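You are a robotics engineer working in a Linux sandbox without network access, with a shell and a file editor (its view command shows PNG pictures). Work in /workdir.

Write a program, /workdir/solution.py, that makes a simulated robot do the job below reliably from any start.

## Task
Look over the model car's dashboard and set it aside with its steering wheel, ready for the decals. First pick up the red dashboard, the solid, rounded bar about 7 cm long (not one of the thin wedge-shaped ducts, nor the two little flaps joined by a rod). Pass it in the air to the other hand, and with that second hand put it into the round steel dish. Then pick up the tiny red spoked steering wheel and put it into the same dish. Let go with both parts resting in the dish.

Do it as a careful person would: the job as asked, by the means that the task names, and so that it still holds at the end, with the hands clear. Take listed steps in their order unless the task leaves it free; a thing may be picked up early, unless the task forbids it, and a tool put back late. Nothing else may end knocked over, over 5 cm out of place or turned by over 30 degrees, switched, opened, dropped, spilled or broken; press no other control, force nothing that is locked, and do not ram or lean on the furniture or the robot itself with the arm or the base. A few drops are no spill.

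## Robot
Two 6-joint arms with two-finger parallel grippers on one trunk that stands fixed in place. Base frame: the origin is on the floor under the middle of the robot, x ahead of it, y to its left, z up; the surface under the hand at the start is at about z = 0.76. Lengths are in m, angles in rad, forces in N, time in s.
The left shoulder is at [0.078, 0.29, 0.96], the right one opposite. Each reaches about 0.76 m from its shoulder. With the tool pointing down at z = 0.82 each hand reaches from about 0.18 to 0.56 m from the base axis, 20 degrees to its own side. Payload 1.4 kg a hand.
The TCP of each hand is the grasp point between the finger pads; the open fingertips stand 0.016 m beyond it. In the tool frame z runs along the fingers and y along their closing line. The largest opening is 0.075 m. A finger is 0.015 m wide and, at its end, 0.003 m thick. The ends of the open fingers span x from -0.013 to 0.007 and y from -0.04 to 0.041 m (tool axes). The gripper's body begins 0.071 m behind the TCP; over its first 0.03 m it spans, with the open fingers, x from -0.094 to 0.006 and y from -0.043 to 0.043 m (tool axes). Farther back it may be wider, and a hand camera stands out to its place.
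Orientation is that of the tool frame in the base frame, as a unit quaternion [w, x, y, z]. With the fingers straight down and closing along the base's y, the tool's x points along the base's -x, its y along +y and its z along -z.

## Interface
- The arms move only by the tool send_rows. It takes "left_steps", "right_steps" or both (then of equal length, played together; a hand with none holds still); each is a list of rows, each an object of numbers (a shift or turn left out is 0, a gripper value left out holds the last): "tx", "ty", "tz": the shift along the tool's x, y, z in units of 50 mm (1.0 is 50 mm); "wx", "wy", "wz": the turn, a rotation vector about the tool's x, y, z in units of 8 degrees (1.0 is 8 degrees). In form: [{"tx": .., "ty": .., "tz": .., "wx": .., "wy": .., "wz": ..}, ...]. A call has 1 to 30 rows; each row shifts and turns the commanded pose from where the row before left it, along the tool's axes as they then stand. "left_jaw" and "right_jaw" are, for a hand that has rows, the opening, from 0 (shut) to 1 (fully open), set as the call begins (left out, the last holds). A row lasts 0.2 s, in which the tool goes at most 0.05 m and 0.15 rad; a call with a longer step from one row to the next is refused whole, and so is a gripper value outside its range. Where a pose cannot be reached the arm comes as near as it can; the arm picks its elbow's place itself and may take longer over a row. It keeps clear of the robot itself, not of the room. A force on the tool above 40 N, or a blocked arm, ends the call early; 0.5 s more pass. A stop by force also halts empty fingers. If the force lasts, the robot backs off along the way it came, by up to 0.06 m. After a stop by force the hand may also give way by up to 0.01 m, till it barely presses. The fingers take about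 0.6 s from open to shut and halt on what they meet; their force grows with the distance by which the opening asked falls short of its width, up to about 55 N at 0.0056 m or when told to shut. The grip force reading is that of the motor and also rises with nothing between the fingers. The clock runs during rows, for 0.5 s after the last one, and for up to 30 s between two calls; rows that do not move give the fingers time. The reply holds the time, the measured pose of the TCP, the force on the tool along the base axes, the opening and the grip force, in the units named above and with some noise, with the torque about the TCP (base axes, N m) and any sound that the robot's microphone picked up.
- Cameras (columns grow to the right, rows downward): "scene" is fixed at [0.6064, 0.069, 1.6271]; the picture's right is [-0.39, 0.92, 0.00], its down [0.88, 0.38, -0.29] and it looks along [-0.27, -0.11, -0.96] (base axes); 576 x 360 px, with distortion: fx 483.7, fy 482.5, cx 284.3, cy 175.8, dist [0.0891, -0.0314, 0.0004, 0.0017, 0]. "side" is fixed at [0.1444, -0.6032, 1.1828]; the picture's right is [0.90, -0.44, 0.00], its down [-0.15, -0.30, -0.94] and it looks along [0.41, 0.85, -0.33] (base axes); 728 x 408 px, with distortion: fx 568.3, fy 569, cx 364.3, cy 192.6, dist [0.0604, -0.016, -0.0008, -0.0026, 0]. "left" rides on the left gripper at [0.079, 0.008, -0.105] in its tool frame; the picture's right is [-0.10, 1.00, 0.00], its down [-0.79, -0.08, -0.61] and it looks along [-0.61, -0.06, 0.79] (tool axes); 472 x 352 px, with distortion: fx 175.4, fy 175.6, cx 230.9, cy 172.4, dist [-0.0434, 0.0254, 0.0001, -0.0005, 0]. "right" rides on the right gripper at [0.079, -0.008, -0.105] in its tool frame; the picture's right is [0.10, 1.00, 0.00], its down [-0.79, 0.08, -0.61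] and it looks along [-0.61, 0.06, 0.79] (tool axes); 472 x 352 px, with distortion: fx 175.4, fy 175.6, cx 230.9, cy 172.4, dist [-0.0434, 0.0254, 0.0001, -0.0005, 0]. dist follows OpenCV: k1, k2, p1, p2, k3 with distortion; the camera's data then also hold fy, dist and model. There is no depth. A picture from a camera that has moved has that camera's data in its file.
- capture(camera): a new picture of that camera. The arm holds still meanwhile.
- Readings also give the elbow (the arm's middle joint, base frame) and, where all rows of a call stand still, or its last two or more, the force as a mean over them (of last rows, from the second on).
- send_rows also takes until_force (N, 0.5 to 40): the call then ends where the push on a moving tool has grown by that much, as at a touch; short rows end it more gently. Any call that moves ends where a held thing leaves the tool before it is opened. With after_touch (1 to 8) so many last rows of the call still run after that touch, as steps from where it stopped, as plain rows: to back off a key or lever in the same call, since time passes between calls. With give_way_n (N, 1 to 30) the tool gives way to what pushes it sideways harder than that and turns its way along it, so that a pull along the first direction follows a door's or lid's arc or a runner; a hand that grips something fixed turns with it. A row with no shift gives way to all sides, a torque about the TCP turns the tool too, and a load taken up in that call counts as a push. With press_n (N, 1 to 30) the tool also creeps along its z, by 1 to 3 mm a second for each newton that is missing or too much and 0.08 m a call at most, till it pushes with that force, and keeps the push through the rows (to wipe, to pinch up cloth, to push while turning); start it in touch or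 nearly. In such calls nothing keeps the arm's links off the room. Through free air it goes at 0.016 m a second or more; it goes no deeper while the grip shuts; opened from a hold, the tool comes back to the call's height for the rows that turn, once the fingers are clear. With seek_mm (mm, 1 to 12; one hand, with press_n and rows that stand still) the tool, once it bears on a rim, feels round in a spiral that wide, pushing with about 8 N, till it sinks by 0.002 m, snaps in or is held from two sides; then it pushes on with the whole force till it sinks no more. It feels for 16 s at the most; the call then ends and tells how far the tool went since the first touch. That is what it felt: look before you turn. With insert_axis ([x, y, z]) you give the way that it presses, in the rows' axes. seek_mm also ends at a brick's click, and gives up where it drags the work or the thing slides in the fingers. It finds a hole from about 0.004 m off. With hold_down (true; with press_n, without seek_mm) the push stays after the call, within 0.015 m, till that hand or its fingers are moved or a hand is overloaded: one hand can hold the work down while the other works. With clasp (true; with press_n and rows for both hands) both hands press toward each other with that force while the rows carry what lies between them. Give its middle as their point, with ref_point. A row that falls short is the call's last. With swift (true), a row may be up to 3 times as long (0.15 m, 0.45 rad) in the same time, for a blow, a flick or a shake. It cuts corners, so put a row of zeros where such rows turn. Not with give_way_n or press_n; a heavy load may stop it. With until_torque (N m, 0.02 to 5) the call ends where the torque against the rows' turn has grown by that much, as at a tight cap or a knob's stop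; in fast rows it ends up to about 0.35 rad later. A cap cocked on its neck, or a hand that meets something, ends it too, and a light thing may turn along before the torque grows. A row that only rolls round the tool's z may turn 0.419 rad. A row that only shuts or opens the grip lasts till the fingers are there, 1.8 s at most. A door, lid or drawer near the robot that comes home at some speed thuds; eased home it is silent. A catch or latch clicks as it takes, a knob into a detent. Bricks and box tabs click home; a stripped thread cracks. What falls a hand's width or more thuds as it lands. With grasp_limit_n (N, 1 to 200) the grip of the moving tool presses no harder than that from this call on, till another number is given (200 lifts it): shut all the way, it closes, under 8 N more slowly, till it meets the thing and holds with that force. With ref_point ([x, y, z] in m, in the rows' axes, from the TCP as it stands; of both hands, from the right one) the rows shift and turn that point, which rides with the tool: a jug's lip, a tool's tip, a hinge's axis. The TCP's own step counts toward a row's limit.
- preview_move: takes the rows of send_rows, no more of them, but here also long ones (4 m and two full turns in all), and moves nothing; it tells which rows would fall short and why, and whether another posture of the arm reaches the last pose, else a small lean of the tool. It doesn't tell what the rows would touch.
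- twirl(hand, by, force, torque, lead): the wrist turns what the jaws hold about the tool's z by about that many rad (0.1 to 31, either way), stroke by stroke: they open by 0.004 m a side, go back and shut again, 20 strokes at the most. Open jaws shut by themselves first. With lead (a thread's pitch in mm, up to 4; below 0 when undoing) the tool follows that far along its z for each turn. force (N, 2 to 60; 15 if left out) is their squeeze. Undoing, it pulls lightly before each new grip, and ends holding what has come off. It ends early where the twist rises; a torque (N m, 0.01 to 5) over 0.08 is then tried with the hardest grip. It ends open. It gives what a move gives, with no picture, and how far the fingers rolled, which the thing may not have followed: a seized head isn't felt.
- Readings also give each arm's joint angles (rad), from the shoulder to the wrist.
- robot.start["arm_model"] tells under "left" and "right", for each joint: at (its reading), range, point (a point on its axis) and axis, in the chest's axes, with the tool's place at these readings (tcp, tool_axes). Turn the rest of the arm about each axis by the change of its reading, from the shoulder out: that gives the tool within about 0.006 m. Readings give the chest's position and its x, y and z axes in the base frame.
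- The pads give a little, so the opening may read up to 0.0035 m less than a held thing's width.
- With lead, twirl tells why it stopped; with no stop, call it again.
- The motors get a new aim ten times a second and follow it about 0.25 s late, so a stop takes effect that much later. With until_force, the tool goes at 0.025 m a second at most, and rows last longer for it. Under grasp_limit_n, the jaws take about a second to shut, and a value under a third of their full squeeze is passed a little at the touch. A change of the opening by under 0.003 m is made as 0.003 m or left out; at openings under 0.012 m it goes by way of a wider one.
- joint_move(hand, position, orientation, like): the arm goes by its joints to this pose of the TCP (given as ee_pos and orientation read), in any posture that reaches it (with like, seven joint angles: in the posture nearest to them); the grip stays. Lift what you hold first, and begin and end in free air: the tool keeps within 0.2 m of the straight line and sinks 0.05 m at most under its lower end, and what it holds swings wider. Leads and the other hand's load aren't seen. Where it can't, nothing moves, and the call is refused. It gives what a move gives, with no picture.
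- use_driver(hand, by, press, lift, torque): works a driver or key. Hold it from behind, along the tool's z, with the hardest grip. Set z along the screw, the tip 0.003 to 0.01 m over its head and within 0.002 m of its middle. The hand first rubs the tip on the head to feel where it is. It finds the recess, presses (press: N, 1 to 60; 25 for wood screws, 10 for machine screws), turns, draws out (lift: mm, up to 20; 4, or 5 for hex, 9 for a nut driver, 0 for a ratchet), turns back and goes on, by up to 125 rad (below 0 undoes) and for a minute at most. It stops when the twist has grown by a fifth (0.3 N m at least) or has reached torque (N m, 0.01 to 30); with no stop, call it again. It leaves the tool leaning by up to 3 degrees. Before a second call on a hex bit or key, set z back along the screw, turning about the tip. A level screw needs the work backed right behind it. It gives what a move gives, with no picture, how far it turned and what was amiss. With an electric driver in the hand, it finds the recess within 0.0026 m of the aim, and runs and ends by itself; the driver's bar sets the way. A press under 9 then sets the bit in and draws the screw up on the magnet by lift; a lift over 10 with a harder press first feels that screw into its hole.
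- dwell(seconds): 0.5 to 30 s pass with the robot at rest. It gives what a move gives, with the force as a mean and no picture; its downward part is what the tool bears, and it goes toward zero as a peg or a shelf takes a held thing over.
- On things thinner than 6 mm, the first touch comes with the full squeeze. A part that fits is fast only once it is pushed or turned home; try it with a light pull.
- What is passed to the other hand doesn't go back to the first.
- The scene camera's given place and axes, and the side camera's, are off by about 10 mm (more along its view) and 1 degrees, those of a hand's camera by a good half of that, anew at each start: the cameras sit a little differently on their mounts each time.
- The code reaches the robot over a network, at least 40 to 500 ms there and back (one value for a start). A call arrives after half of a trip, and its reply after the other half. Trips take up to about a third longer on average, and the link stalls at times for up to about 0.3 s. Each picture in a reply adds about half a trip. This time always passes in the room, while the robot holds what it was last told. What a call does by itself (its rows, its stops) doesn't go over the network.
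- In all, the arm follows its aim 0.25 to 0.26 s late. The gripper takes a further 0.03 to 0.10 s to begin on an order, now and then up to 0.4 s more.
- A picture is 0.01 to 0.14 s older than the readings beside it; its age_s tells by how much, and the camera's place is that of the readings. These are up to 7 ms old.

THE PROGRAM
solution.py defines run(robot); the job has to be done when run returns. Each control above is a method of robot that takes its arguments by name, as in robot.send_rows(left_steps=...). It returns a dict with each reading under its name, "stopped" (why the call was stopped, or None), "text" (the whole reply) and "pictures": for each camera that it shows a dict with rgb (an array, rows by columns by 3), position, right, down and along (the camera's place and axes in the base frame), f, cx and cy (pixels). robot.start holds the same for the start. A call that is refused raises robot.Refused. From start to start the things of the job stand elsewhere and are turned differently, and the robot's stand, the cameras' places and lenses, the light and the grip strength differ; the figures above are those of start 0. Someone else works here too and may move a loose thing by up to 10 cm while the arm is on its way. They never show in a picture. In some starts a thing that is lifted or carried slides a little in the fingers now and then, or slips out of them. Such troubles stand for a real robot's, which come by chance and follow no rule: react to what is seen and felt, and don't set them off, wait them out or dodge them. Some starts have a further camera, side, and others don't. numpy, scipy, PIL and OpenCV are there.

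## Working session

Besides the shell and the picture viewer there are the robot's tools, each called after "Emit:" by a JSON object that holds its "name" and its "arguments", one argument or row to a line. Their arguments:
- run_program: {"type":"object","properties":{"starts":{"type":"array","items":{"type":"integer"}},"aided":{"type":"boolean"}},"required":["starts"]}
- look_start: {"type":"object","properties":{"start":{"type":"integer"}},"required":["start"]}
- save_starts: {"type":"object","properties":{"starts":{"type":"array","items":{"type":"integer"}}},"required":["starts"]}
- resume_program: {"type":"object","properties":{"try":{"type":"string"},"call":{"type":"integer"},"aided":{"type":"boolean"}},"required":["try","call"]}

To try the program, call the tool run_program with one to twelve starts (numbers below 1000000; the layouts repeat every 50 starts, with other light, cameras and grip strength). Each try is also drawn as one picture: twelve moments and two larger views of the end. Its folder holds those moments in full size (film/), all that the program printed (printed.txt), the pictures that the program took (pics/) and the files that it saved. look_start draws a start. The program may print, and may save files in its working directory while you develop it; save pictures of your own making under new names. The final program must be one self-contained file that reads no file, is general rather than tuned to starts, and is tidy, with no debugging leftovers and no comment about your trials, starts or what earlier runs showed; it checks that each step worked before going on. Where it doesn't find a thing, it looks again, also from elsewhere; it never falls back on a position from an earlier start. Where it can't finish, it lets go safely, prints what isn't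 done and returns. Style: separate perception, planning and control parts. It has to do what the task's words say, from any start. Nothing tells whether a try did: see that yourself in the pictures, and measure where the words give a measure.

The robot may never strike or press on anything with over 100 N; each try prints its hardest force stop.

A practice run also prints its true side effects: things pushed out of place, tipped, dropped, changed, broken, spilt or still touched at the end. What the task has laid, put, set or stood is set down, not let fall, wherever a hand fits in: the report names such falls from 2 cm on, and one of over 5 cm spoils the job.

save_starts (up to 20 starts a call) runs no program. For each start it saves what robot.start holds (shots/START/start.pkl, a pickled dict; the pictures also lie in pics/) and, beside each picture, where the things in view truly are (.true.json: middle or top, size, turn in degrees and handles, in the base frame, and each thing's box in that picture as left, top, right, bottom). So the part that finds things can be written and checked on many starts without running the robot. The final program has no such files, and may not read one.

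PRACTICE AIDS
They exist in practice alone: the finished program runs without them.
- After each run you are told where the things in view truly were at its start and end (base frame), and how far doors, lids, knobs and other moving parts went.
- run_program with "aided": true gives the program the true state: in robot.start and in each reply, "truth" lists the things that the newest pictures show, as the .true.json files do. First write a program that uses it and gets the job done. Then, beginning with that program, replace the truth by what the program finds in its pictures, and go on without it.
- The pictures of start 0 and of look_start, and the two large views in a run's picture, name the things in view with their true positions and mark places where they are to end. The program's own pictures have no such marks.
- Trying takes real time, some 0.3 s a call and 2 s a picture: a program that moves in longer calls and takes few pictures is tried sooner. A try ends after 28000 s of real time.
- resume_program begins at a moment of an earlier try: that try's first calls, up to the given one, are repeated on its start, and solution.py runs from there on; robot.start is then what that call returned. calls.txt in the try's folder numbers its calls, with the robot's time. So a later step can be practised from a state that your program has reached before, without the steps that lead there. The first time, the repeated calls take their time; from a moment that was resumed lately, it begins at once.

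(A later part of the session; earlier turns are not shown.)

```bash
cd /workdir && sed -n 1,520p src/2_perception.py
```

```text
# --------------------------------------------------------------------------------------------
# Perception
# --------------------------------------------------------------------------------------------

def redness(rgb):
    """About 0 on grey and on warm light, and 0.3 to 1 on the red plastic."""
    logs = np.log(rgb.astype(np.float32) + 20)
    bright = logs.sum(2) >= np.percentile(logs.sum(2), 60)
    logs -= np.median(logs[bright] - logs[bright].mean(1, keepdims=True), 0)
    return logs[..., 0] - logs[..., 1] - np.maximum(logs[..., 1] - logs[..., 2], 0)


def sample(image, pixels, outside=0.0):
    return ndimage.map_coordinates(image, [pixels[..., 1], pixels[..., 0]], output=np.float32,
                                   order=1, cval=outside)


def grow(mask, cells):
    size = 2 * int(round(cells)) + 1
    return cv2.dilate(mask.astype(np.uint8), cv2.getStructuringElement(cv2.MORPH_ELLIPSE, (size, size))) > 0


class View:
    """A picture with its camera's lens and pose."""

    def __init__(self, picture):
        rgb = np.asarray(picture["rgb"])
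        axes = np.column_stack([picture[name] for name in ("right", "down", "along")])
        self.pose = pose_of(Rotation.from_matrix(axes).as_matrix(), picture["position"])
        self.focal = np.array([picture["f"], picture.get("fy", picture["f"])])
        self.middle = np.array([picture["cx"], picture["cy"]])
        self.field = 1.25 * norm(self.middle / self.focal)
        self.distortion = picture.get("dist", np.zeros(5))
        self.red = redness(rgb)
        self.light = cv2.GaussianBlur(rgb[..., 1].astype(np.float32), (0, 0), 0.6)
        self.tone = np.log(self.light + 20)
        self.detail = self.tone - cv2.GaussianBlur(self.tone, (0, 0), 3)
        self.hidden = np.zeros(self.red.shape, bool)

    def lens(self, points):
        """Pixels of points given in the camera's frame; those out of view land beyond the border."""
        k1, k2, p1, p2, k3 = self.distortion
        depth = np.maximum(points[..., 2], norm(points[..., :2], axis=-1) / self.field + 1e-9)
        x, y = points[..., 0] / depth, points[..., 1] / depth
        r2 = x * x + y * y
        radial = 1 + r2 * (k1 + r2 * (k2 + r2 * k3))
        bent = np.stack([x * radial + 2 * p1 * x * y + p2 * (r2 + 2 * x * x),
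                         y * radial + 2 * p2 * x * y + p1 * (r2 + 2 * y * y)], -1)
        return bent * self.focal + self.middle

    def project(self, points):
        return self.lens(apply(inv(self.pose), points))

    def mask_of(self, solids):
        """Silhouette of convex solids whose corners are given in the camera's frame."""
        mask = np.zeros(self.red.shape, np.uint8)
        for corners in solids:
            cv2.fillConvexPoly(mask, cv2.convexHull(np.round(self.lens(corners)).astype(np.int32)), 1)
        return mask > 0

    def hide(self, points):
        """Mark what a convex solid hides."""
        self.hidden |= self.mask_of([apply(inv(self.pose), points)])

    def ride_on(self, tool, mount, opening):
        """Place a hand camera by its calibrated mount and mark what its own gripper hides."""
        body = grid([-0.094, 0.008], [-0.055, 0.055], [-0.058, -0.110]).reshape(-1, 3)
        self.pose = tool @ mount
        self.hidden = self.mask_of(apply(inv(mount), [*finger_solids(opening), body]))
        self.hidden[-25:] = True
        return self


class Chart:
    """A view redrawn on a level plane around a point, so that things can be measured on it."""

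    def __init__(self, view, centre, z, radius, step):
        offsets = np.arange(-radius, radius, step)
        points = grid(centre[0] + offsets, centre[1] + offsets, [z])[:, :, 0]
        pixels = view.project(points)
        rays = view.pose[:3, 3] - points
        resolved = norm(rays, axis=-1) ** 2 < COARSEST_PIXEL * view.focal[0] * rays[..., 2]
        self.points, self.xy, self.step = points, points[..., :2], step
        self.seen = resolved & (sample(view.hidden, pixels, outside=1.0) < 0.5)
        self.red = sample(view.red, pixels) * self.seen
        self.light = sample(view.light, pixels)

    def smooth(self, image, size):
        return cv2.GaussianBlur(image.astype(np.float32), (0, 0), size / self.step)

    def ring(self, inner, outer):
        """Kernel that averages over a ring, and the bearing of each of its cells."""
        reach = int(np.ceil(outer / self.step))
        x, y = np.mgrid[-reach:reach + 1, -reach:reach + 1] * self.step
        kernel = (np.hypot(x, y) >= inner) & (np.hypot(x, y) <= outer)
        return kernel / kernel.sum(), np.arctan2(y, x)

    def ring_mean(self, image, inner, outer):
        return cv2.filter2D(image.astype(np.float32), -1, self.ring(inner, outer)[0],
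                            borderType=cv2.BORDER_CONSTANT)

    def slopes(self):
        """Relative change of brightness per mm, along x and y."""
        usable = ~grow(~self.seen, 0.004 / self.step)
        return np.array(np.gradient(np.log(self.smooth(self.light, 0.0008) + 20))) * usable * 0.001 / self.step

    def clutter(self):
        """Points on the outlines of whatever lies on the table; soft shadows have none."""
        return self.xy[(norm(self.slopes(), axis=0) > 0.05) | (self.red > 0.3)]


@dataclass
class Outline:
    """Points on a dark model's outline in one view; `place` maps parameters to the model's pose in the camera."""
    view: View
    place: callable
    points: np.ndarray
    normals: np.ndarray
    faintest, plainest = 0.06, 0.7
    reaches = 5, 4, 3, 2, 2, 2

    def pixels(self, parameters):
        return self.view.lens(apply(self.place(parameters), self.points))

    def step(self, image, pixels, span):
        return sample(image, pixels + span * self.normals) - sample(image, pixels - span * self.normals)

    def rise(self, pixels, span):
        """How much brighter the picture is outside the outline than inside."""
        return self.step(self.view.tone, pixels, span)

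    def contrast(self, candidates):
        """How plainly the picture shows the outline, for each set of parameters."""
        return np.clip(self.rise(self.pixels(candidates), 2), -self.plainest, self.plainest).sum(1)

    def edges(self, parameters, reach):
        """The strongest edge across the outline near each point, and whether there is one."""
        steps = np.arange(-reach, reach + 0.01, 0.25)
        lines = self.pixels(parameters) + steps[:, None, None] * self.normals
        rise = ndimage.gaussian_filter1d(self.rise(lines, 0.75), 1.5, axis=0, mode="nearest")
        best = rise.argmax(0)
        return lines[best, np.arange(len(best))], (rise.max(0) > self.faintest) & (best > 0) & (best < len(steps) - 1)


class ShinyOutline(Outline):
    """The outline of bright metal: a sharp step in brightness either way, unlike a shadow's."""
    faintest, plainest = 0.04, 0.15
    reaches = 3, 3, 2, 2, 2

    def rise(self, pixels, span):
        return np.abs(self.step(self.view.detail, pixels, span))


def fit_outlines(outlines_at, start, spread):
    """Fit parameters, expected within `spread` of zero, so that outlines lie on the pictures' edges.

    Returns them with the share of outline points that found their edge.
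    """
    parameters, spread = np.array(start, float), np.array(spread)
    for reach in outlines_at(parameters)[0].reaches:
        outlines = outlines_at(parameters)
        edges, found = zip(*(outline.edges(parameters, reach) for outline in outlines))
        found = np.concatenate(found)
        if found.sum() < 12:
            return parameters, 0.0

        def gaps(values):
            return np.concatenate([((outline.pixels(values) - edge) * outline.normals).sum(1)
                                   for outline, edge in zip(outlines, edges)])

        for _ in range(4):
            gap = gaps(parameters)
            slope = np.column_stack([(gaps(parameters + 1e-5 * d) - gap) / 1e-5 for d in np.eye(len(spread))])
            weight = found / (1 + (4 * gap / reach) ** 2) / 0.4 ** 2
            parameters = parameters - np.linalg.solve(slope.T * weight @ slope + np.diag(spread ** -2),
                                                      slope.T @ (weight * gap) + parameters / spread ** 2)
    return parameters, np.mean(found & (np.abs(gaps(parameters)) < 0.4 * reach))


def search_outlines(outlines_at, candidates, spread):
    """Fit outlines from a few of the most promising sets of parameters, and give the best fit."""
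    contrast = sum(outline.contrast(candidates) for outline in outlines_at(0 * candidates[0]))
    fits = [fit_outlines(outlines_at, candidates[i], spread) for i in np.argsort(-contrast)[[0, 2, 5, 10, 20, 40]]]
    return max(fits, key=lambda fit: fit[1])


def finger_solids(opening):
    """Both fingers as convex pieces."""
    sections = finger_sections(opening)
    return np.concatenate([sections[:, :-1], sections[:, 1:]], 2).reshape(-1, 8, 3)


def finger_outline(view, place, parameters, opening):
    """The visible outline of a pair of fingers, without their roots."""
    solids = finger_solids(opening)
    in_camera = apply(place(parameters), solids)
    points, normals = [np.zeros((0, 3))], [np.zeros((0, 2))]
    for corners, pixels in zip(solids, view.lens(in_camera)):
        hull = cv2.convexHull(pixels.astype(np.float32), returnPoints=False).ravel()
        for a, b in zip(hull, np.roll(hull, -1)):
            count = int(round(norm(pixels[b] - pixels[a]) / 2.5))
            normal = unit((pixels[b] - pixels[a])[::-1] * (1, -1))
            points.append(corners[a] + np.outer((np.arange(count) + 0.5) / max(count, 1), corners[b] - corners[a]))
            normals.append(np.tile(normal * np.sign(normal @ (pixels[a] - pixels.mean(0))), (count, 1)))
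    points, normals = np.vstack(points), np.vstack(normals)
    beyond = view.lens(apply(place(parameters), points)) + 2 * normals
    covered = view.mask_of(in_camera) | grow(view.hidden, 3) | grow(view.red > 0.25, 2)
    keep = (sample(covered, beyond, outside=1.0) < 0.2) & (points[:, 2] > -0.034) & (points[:, 0] > -0.031)
    return Outline(view, place, points[keep], normals[keep])


def fit_fingers(outlines_at, search, spread):
    """Search shifts of up to `search` for the fingers, then fit shift and turn closely."""
    offsets = np.arange(-search, search + 1e-6, 0.003)
    parameters, quality = search_outlines(outlines_at, grid(*[offsets] * 3, [0], [0], [0]).reshape(-1, 6), spread)
    return nudge(parameters), quality


def calibrate_mount(mount, shots):
    """Correct a hand camera's pose on its tool from (view, opening) shots of its own fingers."""
    def place(parameters):
        return inv(mount @ nudge(parameters))

    correction, quality = fit_fingers(
        lambda parameters: [finger_outline(view, place, parameters, opening) for view, opening in shots],
        search=0.018, spread=[0.006] * 3 + [0.5 * DEG] * 3)
    return mount @ correction, quality


def locate_other_hand(view, tool, opening, other_view, other_tool, other_opening):
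    """Where the other tool truly is as reckoned from this one, each camera seeing the other's fingers."""
    def other_in_camera(parameters):
        return inv(view.pose) @ other_tool @ nudge(parameters)

    def this_in_other_camera(parameters):
        return inv(other_view.pose) @ other_tool @ inv(other_tool @ nudge(parameters)) @ tool

    correction, quality = fit_fingers(
        lambda parameters: [finger_outline(view, other_in_camera, parameters, other_opening),
                            finger_outline(other_view, this_in_other_camera, parameters, opening)],
        search=0.030, spread=[0.015] * 3 + [5 * DEG] * 3)
    plausible = norm(correction[:3, 3]) < 0.05 and norm(rotation_vector(correction)) < 18 * DEG
    return other_tool @ correction if quality > 0.5 and plausible else None


class RedPart:
    """A red patch on a chart, measured along its long axis, which points to the thinner end."""

    def __init__(self, points, step):
        axis = np.linalg.eigh(np.cov(points.T))[1][:, 1]
        along = (points - points.mean(0)) @ axis
        self.axis = axis if along.max() > -along.min() else -axis
        self.across = self.axis[::-1] * (-1, 1)
        self.centre = points.mean(0) + axis * (along.max() + along.min()) / 2
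        self.length = np.ptp(along) + step
        self.area = len(points) * step ** 2
        self.points, self.step = points, step

    def section(self, offset):
        """Middle and width of the stretch that a fingertip covers at this offset from the centre."""
        local = (self.points - self.centre) @ np.column_stack([self.axis, self.across])
        away = np.abs(local[:, 0] - offset)
        low, high = np.percentile(local[away <= away.min() + 0.005, 1], [1, 99])
        return self.centre + offset * self.axis + (low + high) / 2 * self.across, high - low + self.step

    def dashboard_misfit(self):
        """Around 1 for the dashboard's size and taper, far more for other shapes."""
        counts = np.histogram(self.points @ self.axis, len(DASHBOARD_WIDTHS))[0]
        widths = counts * self.step ** 2 / (self.length / len(counts))
        filled = self.area / (cv2.contourArea(cv2.convexHull(self.points.astype(np.float32))) + 1e-9)
        return (((self.length - DASHBOARD_LENGTH - 0.001) / 0.004) ** 2
                + np.mean(((widths - DASHBOARD_WIDTHS - 0.001) / 0.0025) ** 2) + (max(0, 0.8 - filled) / 0.06) ** 2)


def red_parts(chart):
    """The red patches on a chart, including stretches that are pale with glare."""
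    threshold = np.clip(0.45 * ndimage.maximum_filter(chart.red, int(0.007 / chart.step)), 0.09, 0.22)
    mask = ~grow(~grow(chart.red > threshold, 0.001 / chart.step), 0.001 / chart.step)
    labels, _ = ndimage.label(ndimage.binary_fill_holes(mask))
    parts = []
    for label, window in enumerate(ndimage.find_objects(labels), 1):
        cells = labels[window] == label
        if cells.sum() * chart.step ** 2 > 40e-6 and chart.red[window][cells].max() > 0.25:
            parts.append(RedPart(chart.xy[window][cells], chart.step))
    return parts


def find_dashboards(view, centre, radius, step):
    """Red parts shaped like the dashboard, the likeliest first."""
    parts = red_parts(Chart(view, centre, centre[2] + 0.005, radius, step))
    return sorted((part for part in parts if part.dashboard_misfit() < 9), key=RedPart.dashboard_misfit)


def find_wheels(view, centre, radius, step, rim_height):
    """Lone, round, openwork red spots of the steering wheel's size, the likeliest first."""
    chart = Chart(view, centre, centre[2] + rim_height, radius, step)
    inside, around = (0, WHEEL_RADIUS + 0.0005), (WHEEL_RADIUS + 0.003, WHEEL_RADIUS + 0.006)
    red = chart.ring_mean(np.minimum(chart.red, 0.5), *inside) - chart.ring_mean(np.minimum(chart.red, 0.5), *around)
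    rings = np.array([0.6, 0.9, 1.3, 1.6])[:, None, None] * circle(WHEEL_RADIUS, 32)
    offsets = np.linspace(-0.004, 0.004, 17)
    found = []
    for x, y in chart.xy[(red > 0.04) & (red == ndimage.maximum_filter(red, int(0.02 / step)))]:
        points = grid(x + offsets, y + offsets, [centre[2] + rim_height]).reshape(-1, 1, 1, 3) + rings
        tones = sample(view.tone, view.project(points))
        best = np.sort(tones[:, 2] - tones[:, 1])[:, :20].sum(1).argmax()
        spokes, rim, ground, _ = tones[best]
        faint, typical, plain = np.maximum(np.percentile(ground - rim, [10, 50, 75]), 0)
        roundness = faint / (plain + 0.04)
        openness = np.percentile(spokes - rim, 85) / (typical + 0.02)
        lone = np.percentile(sample(view.red, view.project(points[best, 3])), 92) < 0.15
        if lone and roundness > 0.25 and openness > -0.6:
            found.append((roundness + min(openness, 0), RedPart(points[best, :2, :, :2].reshape(-1, 2), step)))
    return [wheel for _, wheel in sorted(found, key=lambda entry: -entry[0])]


@dataclass
class Dish:
    """The steel dish, by the middle of its rim."""
    rim: np.ndarray

    @property
    def centre(self):
        return self.rim[:2]


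def fit_dish(view, rim, slack=0.018):
    """Fit the dish's rim near a point, allowing for a tilt of the camera; also give the share of it that shows."""
    covered = grow(view.hidden | (view.red > 0.3), 2)
    edge = circle(DISH_RADIUS, 90)
    sight = unit(rim - view.pose[:3, 3])
    level = unit(np.cross(sight, DOWN))
    freedoms = block_diag([level, np.cross(level, sight), sight], [level, np.cross(level, DOWN)])

    def place(parameters):
        return inv(view.pose) @ shift(*rim) @ nudge(parameters @ freedoms)

    def outlines_at(parameters):
        pixels = view.lens(apply(place(parameters), edge))
        normals = unit((np.roll(pixels, 1, 0) - np.roll(pixels, -1, 0))[:, ::-1] * (1, -1))
        keep = sample(covered, pixels, outside=1.0) < 0.5
        return [ShinyOutline(view, place, edge[keep], normals[keep])]

    offsets = np.linspace(-slack, slack, 2 * int(slack / 0.0025) + 1)
    candidates = grid(offsets, offsets, np.linspace(-1.2, 1.2, 5) * slack, np.linspace(-9, 9, 5) * DEG, [0])
    parameters, quality = search_outlines(outlines_at, candidates.reshape(-1, 5), [0.02, 0.02, 0.008] + [4 * DEG] * 2)
    return Dish(rim + (parameters @ freedoms)[:3]), quality * min(len(outlines_at(parameters)[0].points) / 55, 1)


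def find_dishes(view, centre, radius, step):
    """Round, dark-walled things of the dish's size, the likeliest first."""
    chart = Chart(view, centre, centre[2] + DISH_HEIGHT, radius, step)
    usable = ~grow(~chart.seen | (chart.red > 0.3), 0.004 / step)
    slopes = chart.slopes() * usable
    slopes *= norm(slopes, axis=0) / (norm(slopes, axis=0) ** 2 + 0.02 ** 2)
    band = DISH_RADIUS - 0.002, DISH_RADIUS + 0.002
    kernel, bearing = chart.ring(*band)
    outward = sum(cv2.filter2D(slope.astype(np.float32), -1, kernel * wave(bearing), borderType=cv2.BORDER_CONSTANT)
                  for slope, wave in zip(slopes, (np.cos, np.sin)))
    outward /= np.maximum(chart.ring_mean(usable, *band), 0.5)
    peaks = (outward > 0.45) & (outward == ndimage.maximum_filter(outward, int(0.06 / step)))
    rims = [np.append(xy, centre[2] + DISH_HEIGHT) for xy in chart.xy[peaks]]
    ratings = outward[peaks] * [fit_dish(view, rim)[1] for rim in rims]
    return [Dish(rims[i]) for i in np.argsort(-ratings) if ratings[i] > 0.45]


def locate_dish(view, dish):
    """The dish as seen from close by, also if it has been moved a little. None if it is not there."""
    fits = [fit_dish(view, dish.rim, slack=0.006)]
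    if fits[0][1] < 0.85:
        guesses = [dish] + find_dishes(view, dish.rim - (0, 0, DISH_HEIGHT), 0.17, 0.001)
        fits += [fit_dish(view, guess.rim) for guess in guesses if norm(guess.centre - dish.centre) < 0.14]
    fits = [fit for fit in fits if fit[1] > 0.62 and abs(fit[0].rim[2] - DISH_HEIGHT - TABLE_Z) < 0.028]
    return max(fits, key=lambda fit: fit[1] - 2 * norm(fit[0].rim - dish.rim))[0] if fits else None


@dataclass
class Contents:
    """What lies in the dish: its red points, reckoned from the dish's middle, and which parts they are."""
    points: np.ndarray
    dashboard: bool = False
    wheel: bool = False


def shows_wheel(view, chart, region):
    """Whether a region of a chart has a small red spot, the hub, with a thin dark red ring around it."""
    red = np.minimum(chart.red, 0.7)
    spots = chart.ring_mean(red - ndimage.grey_opening(red, footprint=chart.ring(0, 0.0045)[0] > 0), 0, 0.003)
    hubs = chart.points[region & (spots > 0.1)][:, None]
    inner, rim, outer = (sample(view.red - view.tone, view.project(hubs + circle(scale * WHEEL_RADIUS, 32)))
                         for scale in (0.6, 0.9, 1.25))
    return np.any(np.mean(rim - (inner + outer) / 2 > 0.055, axis=1) > 0.6)


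def survey_dish(view, dish):
    """A red strip right across the dish is the dashboard; the wheel is looked for beside it."""
    chart = Chart(view, dish.centre, dish.rim[2] - 0.008, DISH_RADIUS + 0.01, 0.0005)
    offsets = chart.xy - dish.centre
    inside = norm(offsets, axis=-1) < DISH_RADIUS
    threshold = np.clip(0.6 * np.percentile(chart.red[inside], 95), 0.18, 0.38)  # steel mirrors red faintly
    points = offsets[inside & (chart.red > threshold)]

    shifts = np.linspace(-0.012, 0.012, 13)
    strips = nudge(grid(shifts, shifts, [-0.008], [0], [0], np.arange(0, 180, 4) * DEG).reshape(-1, 6))
    strip = grid(np.linspace(-0.03, 0.03, 21), [-0.002, 0, 0.002], [0]).reshape(-1, 3)
    reds = sample(view.red, view.project(dish.rim + apply(strips, strip)))
    best = np.minimum(reds, 2 * threshold).mean(1).argmax()
    dashboard = np.mean(reds[best] > 0.15) > 0.7
    floor = norm(offsets, axis=-1) < DISH_FLOOR_RADIUS
    if dashboard:
        points = np.vstack([points, apply(strips[best], strip)[:, :2]])
        floor &= np.abs((offsets - strips[best, :2, 3]) @ strips[best, :2, 1]) > 0.009
    return Contents(points, dashboard, shows_wheel(view, chart, floor))


def clutter_around(view, part, table):
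    """Outline points of the other things near a part."""
    points = Chart(view, part.centre, table + 0.003, 0.08, 0.001).clutter()
    return points[cKDTree(part.points).query(points)[0] > 0.005]


def measure_held_bar(tool, views):
    """The held dashboard's pose in the tool's frame and its width where the second hand is to take it.

    Its free end is the space beside the fingers that both views show as red. None if that is unclear.
    """
    step = 0.001
    space = grid(np.arange(0.008, 0.070, step), np.arange(-0.022, 0.022, step), np.arange(-0.035, 0.055, step))
    red = np.array([sample(view.red, view.project(apply(tool, space))) for view in views])
    labels, _ = ndimage.label((red.min(0) > 0.08) & (red.max(0) > 0.2))  # one face may be pale with glare
    at_fingers = np.bincount(labels[:10].ravel(), minlength=2)[1:]
    if at_fingers.max() < 40:
        return None
    points = space[labels == at_fingers.argmax() + 1]
    spine = np.array([points[points[:, 0] == x].mean(0) for x in np.unique(points[:, 0])])
    axis = np.linalg.eigh(np.cov(np.vstack([spine, [(0, 0, PINCH_Z)] * 4]).T))[1][:, 2]
    axis *= np.sign(axis[0])
    under = unit(np.cross(axis, (0, 1, 0)))
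    frame = pose_of(np.column_stack([axis, np.cross(under, axis), under]), (0, 0, PINCH_Z))
    local = apply(inv(frame), points)
    away = np.abs(local[:, 0] - HANDOVER_SPACING)
    low, high = np.percentile(local[away <= away.min() + 0.005], [1, 99], axis=0)
    centre = np.append(local[:, 0].max() - DASHBOARD_LENGTH / 2, (low + high)[1:] / 2)
    plausible = np.all(np.abs(centre) < (0.02, 0.008, 0.01)) and np.all((high - low)[1:] < (0.026, 0.02))
    return (frame @ shift(*centre), high[1] - low[1] + step) if plausible else None
```

```bash
cd /workdir && cat src/3_planning.py
```

```text
# --------------------------------------------------------------------------------------------
# Planning
# --------------------------------------------------------------------------------------------

class Arm:
    """An arm's kinematics, for many poses at once."""

    def __init__(self, readings, side):
        model = {name: np.array(value) for name, value in readings["arm_model"][side].items()}
        chest = pose_of(np.transpose(readings["chest axes"]), readings["chest position"])
        self.moving = moving = np.ptp(model["range"], axis=1) > 0
        self.home, self.limits = model["at"][moving], model["range"][moving] + (DEG, -DEG)
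        self.points = apply(chest, model["point"][moving])
        self.axes = unit(model["axis"][moving] @ chest[:3, :3].T)
        self.tool = chest @ pose_of(Rotation.from_matrix(model["tool_axes"].T).as_matrix(), model["tcp"])
        upper_arm, forearm = unit(np.diff(self.points[1:4], axis=0))
        self.limits[2, 0] = self.home[2] - np.arccos(upper_arm @ forearm) + 20 * DEG

    def distance(self, thing):
        return norm(thing.centre - self.points[0, :2])

    def forward(self, angles):
        """Tool poses for rows of joint angles, and their Jacobians."""
        chain, axes, points = np.eye(4)[None], [], []
        for axis, point, angle in zip(self.axes, self.points, (angles - self.home).T):
            chain = chain @ pose_of(Rotation.from_rotvec(np.outer(angle, axis)).as_matrix(), point) @ shift(*-point)
            axes.append(chain[:, :3, :3] @ axis)
            points.append(chain[:, :3, :3] @ point + chain[:, :3, 3])
        poses = chain @ self.tool
        jacobians = np.concatenate([np.cross(axes, poses[:, :3, 3] - points), axes], 2)
        return poses, jacobians.transpose(1, 2, 0)

    def solve(self, poses, seed=None):
        """Joint angles nearest to tool poses, and the least angle left to a limit (below 0: out of reach).

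        From given seed angles the position is kept, and the orientation gives way if it must.
        """
        angles = np.tile(self.home, (len(poses), 1)) if seed is None else seed
        weights = np.repeat([1, 0.1 if seed is None else 0.02], 3)
        for _ in range(22):
            reached, jacobians = self.forward(angles)
            error = weights * np.hstack([(poses - reached)[:, :3, 3], rotation_vector(poses @ inv(reached))])
            slopes = jacobians.transpose(0, 2, 1) * weights
            for _ in range(2):  # the second time without the joints that are held by a limit
                normal = slopes @ slopes.transpose(0, 2, 1) + 2e-5 * np.eye(6)
                change = np.linalg.solve(normal, slopes @ error[..., None])[..., 0]
                slopes *= np.where(change > 0, angles < self.limits[:, 1], angles > self.limits[:, 0])[..., None]
            angles = np.clip(angles + np.clip(change, -0.3, 0.3), *self.limits.T)
        margin = np.minimum(angles - self.limits[:, 0], self.limits[:, 1] - angles).min(1)
        return angles, np.where(norm(error, axis=1) < 5e-4, margin, -1)

    def strain(self, poses):
        """A cost that grows as a joint nears its limit."""
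        margin = self.solve(poses)[1]
        return np.where(margin > 2 * DEG, (np.maximum(22 * DEG - margin, 0) / (6 * DEG)) ** 2, np.inf)

    def path(self, first, goal):
        """Joint angles from the given ones to a pose along a straight line, easing in and out."""
        options, margins = self.solve(np.array([goal, goal]), np.array([first, self.home]))
        last = options[np.argmax(margins >= 0)]
        start, end = self.forward(np.array([first, last]))[0][:, :3, 3]
        if norm(end - goal[:3, 3]) > 0.02:
            raise Setback("a pose is out of reach")
        size = max(norm(end - start) / 0.022, norm(last - first) / 0.085)
        share = (1 - np.cos(np.linspace(0, np.pi, int(size + 2 * size ** 0.5) + 3)))[:, None] / 2
        angles = first + share * (last - first)
        poses = self.forward(angles)[0]
        poses[:, :3, 3] = start + share * (end - start)
        return self.solve(poses, angles)[0]


@dataclass
class Load:
    """A held part as a box in the tool's frame. Its x runs along the part, its z toward the underside."""
    pose: np.ndarray
    size: tuple

    def corners(self, margin):
        return apply(self.pose, grid(*[(-1, 1)] * 3).reshape(-1, 3) * (np.array(self.size) / 2 + margin))

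    def points(self):
        """Points along the box's edges, drawn in toward its ends as the parts are."""
        points = grid(np.linspace(-1, 1, 9), [-1, 1], [-1, 1]).reshape(-1, 3)
        points[:, 1:] *= 1 - 0.6 * points[:, :1] ** 4
        return apply(self.pose, points * self.size / 2)


@dataclass
class Grasp:
    """A tool pose with the open fingertips on the table, either side of a part."""
    pose: np.ndarray
    opening: float
    load: Load
    cost: float
    spot: np.ndarray
    offset: float

    def moved_to(self, part, table):
        """The same grasp on the part as it is now seen."""
        spot = np.append(part.section(self.offset)[0], table)
        return replace(self, pose=shift(*(spot - self.spot)) @ self.pose, spot=spot)


def cheapest(costs, further_costs, batch=250):
    """Index and total of the cheapest option; `further_costs` is only asked about those that may still win."""
    best, lowest = None, np.inf
    for indices in np.array_split(np.argsort(costs), len(costs) // batch + 1):
        if costs[indices[0]] >= lowest:
            break
        totals = costs[indices] + further_costs(indices)
        if totals.min() < lowest:
            best, lowest = indices[totals.argmin()], totals.min()
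    return best, lowest


def leanings(headings, rolls, pitches):
    """Tool orientations with the fingers down: x along a heading, rolled about x, then pitched about y."""
    angles = grid(headings, rolls, pitches).reshape(-1, 3)
    return pose_of(Rotation.from_euler("ZXY", angles + (0, np.pi, 0)).as_matrix()), angles.T


def turning_cost(poses, present):
    """A small cost that keeps a plan from flipping between equally good orientations."""
    return np.minimum(norm(rotation_vector(poses @ inv(present)), axis=1) / (15 * DEG), 1.0)


def reach_cost(arm, poses):
    return np.maximum(arm.strain(poses), arm.strain(shift(z=OVER_PART[0]) @ poses))


def best_grasp(arm, present, poses, pitches, costs, spot, end, offset, size, clutter):
    """Stand each orientation on the table around a spot, and take the cheapest that is clear and in reach."""
    opening = size[1] + 2 * FINGER_GAP
    pinches = np.outer(np.clip(-0.012 * pitches, -0.002, 0.0035), (1, 0, 0)) + (0, 0, PINCH_Z)  # near the lower corner
    poses[:, :3, 3] = spot - np.einsum("nij,nj->ni", poses[:, :3, :3], pinches)
    poses[:, 2, 3] += spot[2] - apply(poses, fingertip_points(opening))[..., 2].min(1)
    costs = np.where(apply(poses, BODY_POINTS)[..., 2].min(1) > spot[2] + 0.028, costs, np.inf)
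    tree = cKDTree(clutter)

    def further_costs(indices):
        points = apply(poses[indices], fingertip_points(opening))
        gaps = np.where(points[..., 2] < spot[2] + 0.024, tree.query(points[..., :2])[0], np.inf).min(1)
        return (np.maximum(0.007 - gaps, 0) / 0.003) ** 2 + reach_cost(arm, poses[indices])

    best, cost = cheapest(costs + turning_cost(poses, present), further_costs)
    if best is None:
        return None
    load = Load(shift(*pinches[best]) @ turn(y=-pitches[best]) @ shift(x=-end * offset), size)
    return Grasp(poses[best], opening, load, cost, spot, offset)


def plan_dashboard_grasp(arm, present, part, table, clutter):
    """Grasp the dashboard across its width, leaving one end free. None if it is out of reach."""
    grasps = []
    for end, offset in HOLDS:
        middle, width = part.section(offset)
        heading = np.arctan2(*(end * part.axis)[::-1])
        poses, (headings, rolls, pitches) = leanings(heading + np.arange(-24, 25, 8) * DEG, np.arange(-32, 33, 4) * DEG,
                                                     PITCHES)
        costs = ((headings - heading) / (10 * DEG)) ** 2 + (rolls / (7 * DEG)) ** 2 + (pitches / (20 * DEG)) ** 2
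        grasps.append(best_grasp(arm, present, poses, pitches, costs, np.append(middle, table), end, offset,
                                 (DASHBOARD_LENGTH, width, DASHBOARD_THICKNESS), clutter))
    return min(filter(None, grasps), key=lambda grasp: grasp.cost, default=None)


def plan_wheel_grasp(arm, present, part, table, clutter):
    """Grasp the steering wheel across its rim with both fingertips equally low. None if it is out of reach."""
    poses, (_, rolls, pitches) = leanings(HEADINGS, np.arange(-6, 7, 3) * DEG, PITCHES)
    costs = (rolls / (2 * DEG)) ** 2 + (pitches / (10 * DEG)) ** 2
    return best_grasp(arm, present, poses, pitches, costs, np.append(part.centre, table), 1, 0.0,
                      (2 * WHEEL_RADIUS, 2 * WHEEL_RADIUS, 0.003), clutter)


def plan_taking(load, side):
    """The second tool's pose in the first one's frame, and its hold on the bar.

    It faces the first along the bar, a quarter turn round. Where the first hand's fingers lean over the
    free end it keeps farther out, and if need be goes in askew; the bar then lines up with its pads.
    """
    axis, centre = load.pose[:3, 0], load.pose[:3, 3]
    spacing = HANDOVER_SPACING + max(-axis[2] * TAKING_OPENING / 2, 0.012 * axis[2])
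    along = min((spacing - centre[0]) / axis[0], load.size[0] / 2 - 0.007)
    spare = np.clip((centre[0] + along * axis[0] + 0.002 - HANDOVER_SPACING) / (TAKING_OPENING / 2), 0, 1)
    askew = min(np.arcsin(axis[2]) + np.arcsin(spare), 0)
    depth = TIP_Z - 0.002 - load.size[1] / 2
    across = turn(x=-side * np.pi / 2) @ turn(z=np.pi) @ shift(z=-depth)
    return load.pose @ shift(x=along) @ turn(y=askew) @ across, Load(inv(shift(x=along) @ across), load.size)


def plan_handover(giver, taker, load):
    """The first tool's pose for the handover, and the side from which the second comes.

    The bar is held level over the table, and each tool leans toward its own shoulder.
    """
    places = grid([0.41, 0.44], [-0.04, 0.0, 0.04], [TABLE_Z + HANDOVER_HEIGHT]).reshape(-1, 3)
    bars, (_, rolls, _) = leanings(HEADINGS, np.array([-55, -45, -35, 35, 45, 55]) * DEG, [0])
    toward_giver = bars[:, 1, 2] * np.sign(taker.points[0, 1]) > 0.3
    bars, rolls = bars[toward_giver], np.tile(rolls[toward_giver], len(places))
    giving = np.concatenate([shift(*place) @ bars for place in places]) @ inv(load.pose)
    taking = giving @ np.where(rolls[:, None, None] > 0, plan_taking(load, 1)[0], plan_taking(load, -1)[0])
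    margins = np.min([giver.solve(giving)[1], giver.solve(giving @ shift(z=-STANDOFFS[1]))[1] + 5 * DEG,
                      taker.solve(taking)[1], taker.solve(taking @ shift(z=-STANDOFFS[0]))[1]], 0)
    best = np.argmax(margins - 0.3 * np.abs(np.abs(rolls) - 45 * DEG))
    if margins[best] < 0:
        raise Setback("no pose for the handover is in reach")
    return giving[best], np.sign(rolls[best])


def dish_surface(dish, contents, points):
    """Height of the table, the dish or what lies in it, under each point."""
    floor = dish.rim[2] - DISH_DEPTH
    heights = np.interp(norm(points[..., :2] - dish.centre, axis=-1),
                        [DISH_FLOOR_RADIUS, DISH_RADIUS, DISH_RADIUS + 0.005, DISH_RADIUS + 0.008],
                        [floor, dish.rim[2], dish.rim[2], floor])
    covered = cKDTree(dish.centre + contents.points).query(points[..., :2], distance_upper_bound=0.002)[0] < 1
    return np.where(covered, dish.rim[2] + 0.003, heights)


def free_spots(contents):
    """The middle of an empty dish, else the roomiest spot on either side of what lies in it."""
    if len(contents.points) == 0:
        return [np.zeros(2)]
    offsets = np.arange(-DISH_FLOOR_RADIUS, DISH_FLOOR_RADIUS, 0.001)
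    spots = grid(offsets, offsets).reshape(-1, 2)
    room = np.minimum(cKDTree(contents.points).query(spots)[0], DISH_FLOOR_RADIUS + 0.003 - norm(spots, axis=1))
    first = spots[room.argmax()]
    return [first, spots[np.where(norm(spots - first, axis=1) > 0.032, room, -1).argmax()]]


def slant(poses, dish):
    """How far from straight down the hand camera looks into the dish."""
    return np.arccos(unit(dish.rim - apply(poses, [CAMERA_PLACE])[:, 0]) @ DOWN)


def plan_release(arm, present, load, opening, dish, contents):
    """The tool pose that brings a held part low in the dish, right way up, in plain view and with room to open."""
    turned, (_, rolls, pitches) = leanings(HEADINGS, ROLLS, PITCHES)
    outline = np.vstack([load.points(), fingertip_points(opening)[::3]])
    underside = (turned @ load.pose)[:, 2, 2]
    poses, costs = [], []
    for spot in free_spots(contents):
        options = turned.copy()
        options[:, :3, 3] = dish.rim + np.append(spot, -DISH_DEPTH) - (turned @ load.pose)[:, :3, 3]
        points = apply(options, outline)
        height = (dish_surface(dish, contents, points) - points[..., 2]).max(1)
        options[:, 2, 3] += height
        cost = ((height / 0.005) ** 2 + (rolls / (40 * DEG)) ** 2 + (pitches / (40 * DEG)) ** 2 + 3 * underside
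                + (np.maximum(slant(options, dish) - 50 * DEG, 0) / (7 * DEG)) ** 2)
        poses.append(options)
        costs.append(np.where(apply(options, BODY_POINTS)[..., 2].min(1) > dish.rim[2] + 0.012, cost, np.inf))
    poses = np.concatenate(poses)
    best, cost = cheapest(np.concatenate(costs) + turning_cost(poses, present), lambda i: reach_cost(arm, poses[i]))
    return (None if best is None else poses[best]), cost


def relay_cost(giver, taker, part, dish):
    """How awkward it is for one arm to pick the dashboard up and the other to lay it in the dish."""
    grasp = plan_dashboard_grasp(giver, giver.tool, part, TABLE_Z, NO_POINTS)
    if grasp is None:
        return np.inf
    _, load = plan_taking(grasp.load, np.sign(giver.points[0, 1]))
    return grasp.cost + plan_release(taker, taker.tool, load, 0.015, dish, Contents(NO_POINTS))[1]


def plan_inspection(arm, present, dish, elsewhere):
    """A tool pose from which the hand camera looks steeply into the dish, if asked from elsewhere than now."""
    poses = shift(*dish.rim) @ leanings(HEADINGS, ROLLS, PITCHES)[0] @ shift(z=-0.08)
    swing = norm(rotation_vector(poses @ inv(present)), axis=1)
    costs = (slant(poses, dish) / (15 * DEG)) ** 2 + swing / (60 * DEG)
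    if elsewhere:
        costs += 100 * (norm(apply(poses, [CAMERA_PLACE])[:, 0] - apply(present, CAMERA_PLACE), axis=1) < 0.08)
    best, _ = cheapest(costs, lambda i: arm.strain(poses[i]))
    return None if best is None else poses[best]
```

```bash
cd /workdir && cat src/4_control.py
```

```text
# --------------------------------------------------------------------------------------------
# Control
# --------------------------------------------------------------------------------------------

def take_view(robot, camera):
    return View(robot.capture(camera=camera)["pictures"][camera])


def small_steps(poses):
    """The way through a series of poses, in steps short enough for one row each."""
    steps, reached = [], poses[0]
    for pose in poses[1:]:
        way = inv(reached) @ pose
        pieces = int(max(norm(way[:3, 3]) / 0.045, norm(rotation_vector(way)) / 0.14)) + 1
        steps += [shift(*way[:3, 3] / pieces) @ turn(*rotation_vector(way) / pieces)] * pieces
        reached = reached @ np.linalg.matrix_power(steps[-1], pieces)
    return steps


class Hand:
    """Moves one arm and its gripper, and looks through its camera."""

    def __init__(self, robot, side):
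        self.robot, self.side = robot, side
        self.outward = 1 if side == "left" else -1
        self.arm = Arm(robot.start, side)
        self.read(robot.start)
        self.aim = self.pose
        self.first_shot = View(robot.start["pictures"][side]), self.opening
        self.stated_mount = inv(self.pose) @ self.first_shot[0].pose
        self.load = self.mount = None

    def read(self, reply):
        w, x, y, z = reply[f"{self.side}_orientation"]
        self.pose = pose_of(Rotation.from_quat([x, y, z, w]).as_matrix(), reply[f"{self.side}_ee_pos"])
        self.angles = np.array(reply[f"{self.side}_joint angles"])[self.arm.moving]
        self.opening = reply[f"{self.side}_width"]

    def calibrate(self):
        """Find how the camera truly sits, from the fingers at two openings."""
        self.set_opening(0.025)
        shots = self.first_shot, (take_view(self.robot, self.side), self.opening)
        mount, quality = calibrate_mount(self.stated_mount, shots)
        self.mount = mount if quality > 0.5 else self.stated_mount

    def look(self):
        view = take_view(self.robot, self.side)
        self.pose = view.pose @ inv(self.stated_mount)
        return view.ride_on(self.pose, self.mount, self.opening)

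    def send(self, steps, **options):
        """Play steps, each a small pose in the frame of the one before."""
        rows = [dict(zip(("tx", "ty", "tz", "wx", "wy", "wz"),
                         np.append(step[:3, 3] / 0.05, rotation_vector(step) / (8 * DEG)).tolist())) for step in steps]
        try:
            reply = self.robot.send_rows(**{f"{self.side}_steps": rows}, **options)
        except self.robot.Refused as refusal:
            raise Setback(f"a move was refused: {refusal}") from refusal
        self.read(reply)
        if reply["stopped"] or "out of reach" in reply["text"]:
            self.aim = self.pose
            raise Setback(reply["stopped"] or "a move fell short")
        for step in steps:
            self.aim = self.aim @ step

    def follow(self, poses):
        """Lead the aim through a series of poses, and let the arm come to rest."""
        steps = small_steps([self.aim, *poses])
        for first in range(0, len(steps), 27):
            self.send(steps[first:first + 27] + [STILL] * 3)

    def step_to(self, target):
        """Go straight to a pose, aiming each moving joint ahead by what friction holds it back."""
        present, aimed = self.arm.solve(np.array([self.pose, self.aim]), np.array([self.angles] * 2))[0]
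        path, lead = self.arm.path(present, target), aimed - present
        drift = np.clip(lead - np.clip(lead, -JOINT_LAG - DEG, JOINT_LAG + DEG), -2 * DEG, 2 * DEG)
        aims = []
        for change, angles in zip(np.diff(path, axis=0), path[1:]):
            lead = lead + (drift + np.sign(change) * JOINT_LAG - lead) * np.minimum(np.abs(change) / (2 * DEG), 1)
            aims.append(np.clip(angles + lead, *self.arm.limits.T))
        self.follow(self.arm.forward(np.array(aims))[0])
        lag = inv(self.pose) @ self.aim
        if norm(lag[:3, 3]) > 0.04 or norm(rotation_vector(lag)) > 8 * DEG:
            self.follow([self.pose])
            raise Setback("something held the arm back")

    def move(self, target, tolerance=0.003):
        """Go straight to a pose and take up what friction and sag leave."""
        for _ in range(4):
            self.step_to(target)
            if norm((target - self.pose)[:3, 3]) < tolerance:
                break

    def lowest(self, pose):
        """Height of the lowest point of the fingers and their load, were the tool at this pose."""
        points = [*fingertip_points(self.opening), *(self.load.points() if self.load else [])]
        return apply(pose, points)[:, 2].min()

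    def rise(self, height):
        """Go straight up, if need be, till the fingers and their load are so high over the table."""
        short = TABLE_Z + height - self.lowest(self.pose)
        if short > 0.004:
            self.move(shift(z=short) @ self.pose, 0.005)

    def travel(self, target, tolerance=0.003):
        """Go to a pose over what lies on the table."""
        if not close_to(self.pose, target, 0.015, 20 * DEG):
            self.rise(CARRY_HEIGHT)
        self.move(target, tolerance)

    def creep(self, target, direction, beyond=0.0):
        """Go to a pose, or up to `beyond` it, in small steps along a direction. True if it touches on the way.

        A touch shows as the arm no longer following. Friction stalls it too, so it is pushed further
        before that is believed at the outset or far from the target.
        """
        travelled = pushed = ahead = 0.0
        while pushed < (0.008 if travelled > 0.003 and ahead < 0.007 else 0.018):
            ahead = (target - self.pose)[:3, 3] @ direction
            if ahead + beyond < 0.0008:
                return False
            step, before = np.clip(ahead + beyond, 0.0015, 0.003), self.pose
            aside = 0 if pushed else 0.6 * ((target - before)[:3, 3] - ahead * direction)
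            self.step_to(shift(*(step * direction + aside)) @ before)
            progress = (self.pose - before)[:3, 3] @ direction
            travelled += progress
            pushed = pushed + step - progress if progress < 0.35 * step else 0.0
        self.step_to(shift(*((0.004 - pushed) * direction)) @ self.pose)
        return True

    def set_opening(self, opening, **options):
        self.send([STILL], **{f"{self.side}_jaw": float(min(opening / FULL_OPENING, 1))}, **options)

    def grip(self, load):
        """Shut the fingers on a part; the steering wheel's thin rim gets less force than the bar."""
        self.load = load
        self.set_opening(0.0, grasp_limit_n=DASHBOARD_GRIP if load.size[0] == DASHBOARD_LENGTH else WHEEL_GRIP)
        self.check_hold("the fingers shut on nothing")

    def holds(self):
        if self.load:
            self.send([STILL] * 2)
            if self.opening < 0.002:
                self.load = None
        return self.load is not None

    def check_hold(self, complaint="the part slipped out"):
        if not self.holds():
            raise Setback(complaint)

    def let_go(self, opening):
        self.load = None
        self.set_opening(opening)

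    def draw_back(self, distance):
        self.move(self.pose @ shift(z=-distance), 0.01)

    def park(self):
        """Get out of the way; with a part in the fingers, stay low over the table."""
        x, y, z = (0.40, 0.24, TABLE_Z + CARRY_HEIGHT + TIP_Z) if self.load else (0.25, 0.42, 0.95)
        place = shift(x, y * self.outward, z) @ turn(y=np.pi)
        if not close_to(self.pose, place, 0.03, 10 * DEG):
            self.travel(place, 0.03)

    def clear_away(self):
        """Put a held part down on the table, and park."""
        if self.holds():
            self.park()
            self.creep(shift(z=-CARRY_HEIGHT) @ self.pose, DOWN, beyond=0.02)
            self.let_go(self.opening + 2 * FINGER_GAP)
        self.park()


class Job:
    """The steps of the task. Each can be begun again from wherever a setback has left things."""

    def __init__(self, robot):
        self.robot = robot
        self.hands = [Hand(robot, "left"), Hand(robot, "right")]
        self.first = self.second = self.dish = None
        self.passed = self.wheel_lifted = False
        self.contents = Contents(NO_POINTS)
        self.rim_heights = cycle(WHEEL_RIM_HEIGHTS)
        self.misses = []

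    def advance(self):
        """Take the step that is due."""
        for hand in self.hands:
            if hand.mount is None:
                hand.calibrate()
        self.dish = self.dish or self.search(find_dishes, "dish")
        carriers = [hand for hand in self.hands if hand.holds()]
        if carriers:
            return self.lay_in_dish(carriers[0]) if self.passed else self.hand_over()
        if self.passed:
            self.inspect_dish()
        if not self.contents.dashboard:
            self.fetch_dashboard()
        elif not self.contents.wheel:
            self.fetch_wheel()

    def undone(self):
        steps = (("passing the dashboard to the other hand", self.passed),
                 ("putting the dashboard into the dish", self.contents.dashboard),
                 ("putting the steering wheel into the dish", self.contents.wheel))
        return [step for step, done in steps if not done]

    def overviews(self):
        """Views of the whole bench: from the fixed camera, then from the hands, then from the side."""
        for hand in self.hands:
            hand.park()
        yield take_view(self.robot, "scene")
        for hand in self.hands:
            if not hand.load:
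                hand.set_opening(FULL_OPENING)
                for x, y, heading in LOOKOUTS:
                    hand.travel(shift(x, y * hand.outward, TABLE_Z + 0.13) @ turn(z=heading * hand.outward)
                                @ turn(y=np.pi - 10 * DEG), 0.01)
                    yield hand.look()
                hand.park()
        if "side" in self.robot.start["pictures"]:
            yield take_view(self.robot, "side")

    def within_reach(self, thing):
        """Whether a thing lies on the bench where a hand can get it, and not in the dish already."""
        in_dish = self.dish and norm(thing.centre - self.dish.centre) < DISH_RADIUS
        nearest = min(hand.arm.distance(thing) for hand in self.hands)
        return nearest < REACH and thing.centre[0] > BENCH_NEAREST_X and not in_dish

    def search(self, finder, name):
        """The first thing in reach that a finder sees, leaving out places where a close look found nothing."""
        for view in self.overviews():
            for thing in filter(self.within_reach, finder(view, BENCH_MIDDLE, BENCH_RADIUS, 0.001)):
                if all(norm(thing.centre - miss) > 0.005 for miss in self.misses):
                    return thing
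        self.misses.clear()
        raise Setback(f"the {name} was not found")

    def make_way_for(self, hand):
        for other in self.hands:
            if other is not hand:
                other.park()

    def fetch_dashboard(self):
        part = self.search(find_dashboards, "dashboard")
        if not self.passed:
            self.first, self.second = min((self.hands, self.hands[::-1]),
                                          key=lambda pair: relay_cost(pair[0].arm, pair[1].arm, part, self.dish))
        self.pick_up(self.second if self.passed else self.first, part, find_dashboards, plan_dashboard_grasp)

    def fetch_wheel(self):
        """Which way up the wheel lies does not show, so each new attempt supposes the other."""
        finder = partial(find_wheels, rim_height=next(self.rim_heights))
        part = self.search(finder, "steering wheel")
        hand = min(self.hands, key=lambda hand: max(hand.arm.distance(part), hand.arm.distance(self.dish)))
        self.pick_up(hand, part, finder, plan_wheel_grasp)
        self.wheel_lifted = True

    def pick_up(self, hand, part, finder, planner):
        """Close in on a part, looking again at each height, and lift it."""
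        self.make_way_for(hand)
        table, level, allowance = TABLE_Z, 0, np.zeros(2)
        grasp = planner(hand.arm, hand.pose, part, table, NO_POINTS)
        for _ in range(14):
            if grasp is None:
                self.misses.append(part.centre)
                raise Setback("the part is out of reach")
            if level < 2:
                hand.travel(shift(*allowance, OVER_PART[level]) @ grasp.pose)
                hand.set_opening(grasp.opening if level else FULL_OPENING)
            elif hand.creep(shift(*allowance) @ grasp.pose, DOWN, beyond=0.025):
                table = hand.lowest(hand.pose)
            else:
                raise Setback("the fingers did not reach the table")
            view = hand.look()
            found = finder(view, np.append(part.centre, table), 0.16, 0.0005)
            found = [other for other in filter(self.within_reach, found)
                     if level == 0 or norm(other.centre - part.centre) < 0.025]
            if not found:
                if level == 0:
                    self.misses.append(part.centre)
                    raise Setback("the part is not where it was seen")
                level = 0
                continue
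            part = min(found, key=lambda other: norm(other.centre - part.centre))
            if level == 0:
                grasp = planner(hand.arm, hand.pose, part, table, clutter_around(view, part, table))
            else:
                grasp = grasp.moved_to(part, table)
            if grasp is None or not close_to(hand.pose, grasp.pose, 0.015, 20 * DEG):
                level = 0
            elif level < 2:
                level += close_to(hand.pose, shift(*allowance) @ grasp.pose, 0.005, 10 * DEG) or level == 0
            elif np.all(np.abs((inv(hand.pose) @ grasp.pose)[:2, 3]) < (0.003, 0.005)):
                hand.grip(grasp.load)
                hand.rise(CARRY_HEIGHT + table - TABLE_Z)
                return hand.check_hold()
            else:
                level, allowance = 1, allowance + np.clip((grasp.pose - hand.pose)[:2, 3] / 2, -0.003, 0.003)
        raise Setback("the fingers could not be set around the part")

    def sight_handover(self, side, measure):
        """Look through both hands' cameras; give the second hand's goal and its hold on the bar."""
        giver, taker = self.first, self.second
        giver.check_hold()
        giver_view, taker_view = giver.look(), taker.look()
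        seen = locate_other_hand(giver_view, giver.pose, giver.opening, taker_view, taker.pose, taker.opening)
        if seen is None:
            raise Setback("the hands do not see each other")
        taker_view.ride_on(seen, taker.mount, taker.opening)
        bar = measure and measure_held_bar(giver.pose, (giver_view, taker_view))
        if bar:
            giver.load = Load(bar[0], (DASHBOARD_LENGTH, bar[1], DASHBOARD_THICKNESS))
        pose, load = plan_taking(giver.load, side)
        return taker.pose @ inv(seen) @ giver.pose @ pose, load

    def take_bar(self, side):
        """Steer the second hand's fingers around the bar's free end and shut them."""
        giver, taker = self.first, self.second
        offered = giver.pose
        goal = offered @ plan_taking(giver.load, side)[0]
        for standoff in STANDOFFS:
            taker.move(goal @ shift(z=-standoff))
            goal, load = self.sight_handover(side, measure=True)
        taker.creep(goal, goal[:3, 2])
        for _ in range(4):
            goal, load = self.sight_handover(side, measure=False)
            if norm((giver.pose - offered)[:3, 3]) > 0.009:
                raise Setback("the second hand pushed the first aside")
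            miss = apply(inv(taker.pose) @ goal, (0, 0, PINCH_Z)) - (0, 0, PINCH_Z)
            if np.all(np.abs(miss) < 0.0035):
                return taker.grip(load)
            taker.move(taker.pose @ shift(*miss), 0.0015)
        raise Setback("the second hand could not be set around the dashboard")

    def hand_over(self):
        """Pass the bar in the air. If that fails, put it down so that it can be taken with a better hold."""
        giver, taker = self.first, self.second
        try:
            pose, side = plan_handover(giver.arm, taker.arm, giver.load)
            self.make_way_for(giver)
            giver.travel(pose, 0.005)
            taker.set_opening(TAKING_OPENING)
            self.take_bar(side)
        except Setback:
            with suppress(Setback):
                taker.let_go(TAKING_OPENING)
                taker.draw_back(STANDOFFS[0])
            taker.park()
            giver.clear_away()
            raise
        try:
            giver.let_go(giver.opening + 0.016)
        finally:
            self.passed = taker.holds()
        giver.draw_back(STANDOFFS[1])
        taker.check_hold("the dashboard fell during the handover")

    def dish_lost(self, complaint):
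        """Forget the dish's place, so that it is searched for again."""
        self.misses.append(self.dish.centre)
        self.dish = None
        return Setback(complaint)

    def sight_dish(self, hand):
        """Find the dish anew from close by, and give the view."""
        view = hand.look()
        if hand.load:
            view.hide(apply(hand.pose, hand.load.corners(0.003)))
        dish = locate_dish(view, self.dish)
        if dish is None:
            raise self.dish_lost("the dish is not where it was seen")
        self.dish = dish
        return view

    def lay_in_dish(self, hand):
        """Lower the held part into the dish beside what lies there, looking again at each height, and let go."""
        self.make_way_for(hand)
        level, opening = 0, hand.opening + RELEASE_GAP
        for _ in range(10):
            if level == 0:
                pose, _ = plan_release(hand.arm, hand.pose, hand.load, opening, self.dish, self.contents)
                if pose is None:
                    raise self.dish_lost("the dish is out of reach")
                from_rim = shift(*-self.dish.rim) @ pose
            target = shift(*self.dish.rim) @ from_rim
            if level < 2:
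                hand.travel(shift(z=self.dish.rim[2] + OVER_RIM[level] - hand.lowest(target)) @ target)
            else:
                hand.creep(shift(z=0.002) @ target, DOWN)
            hand.check_hold()
            self.sight_dish(hand)
            target = shift(*self.dish.rim) @ from_rim
            if not close_to(hand.pose, target, 0.015, 20 * DEG):
                level = 0
            elif level < 2:
                level += close_to(hand.pose, target, 0.005, 10 * DEG) or level == 0
            elif close_to(hand.pose, target, 0.005, 10 * DEG):
                hand.let_go(opening)
                return hand.draw_back(0.04)
            else:
                level = 1
        raise Setback("the part could not be lowered into the dish")

    def inspect_dish(self):
        """See what lies in the dish; glare may hide a part, so look from a second place before giving it up."""
        hand = min(self.hands, key=lambda hand: norm(hand.pose[:3, 3] - self.dish.rim))
        self.make_way_for(hand)
        for elsewhere in (False, True):
            pose = plan_inspection(hand.arm, hand.pose, self.dish, elsewhere)
            if pose is None:
                raise self.dish_lost("the dish is out of reach")
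            hand.travel(pose, 0.01)
            hand.set_opening(FULL_OPENING)
            self.contents = survey_dish(self.sight_dish(hand), self.dish)
            self.contents.wheel &= self.wheel_lifted
            if self.contents.dashboard and self.contents.wheel == self.wheel_lifted:
                return

    def finish(self):
        """Leave both hands empty and clear of the bench."""
        for hand in sorted(self.hands, key=lambda hand: hand.load is not None):
            for _ in range(3):
                try:
                    hand.clear_away()
                    break
                except Setback as setback:
                    print(f"Setback: {setback}.")


def run(robot):
    job, setbacks = Job(robot), Counter()
    for _ in range(STEP_LIMIT):
        try:
            job.advance()
        except Setback as setback:
            print(f"Setback: {setback}.")
            setbacks[str(setback)] += 1
        if not job.undone() or REPEAT_LIMIT in setbacks.values():
            break
    job.finish()
    print(f"Not done: {'; '.join(job.undone())}." if job.undone() else "Both parts lie in the dish.")
```

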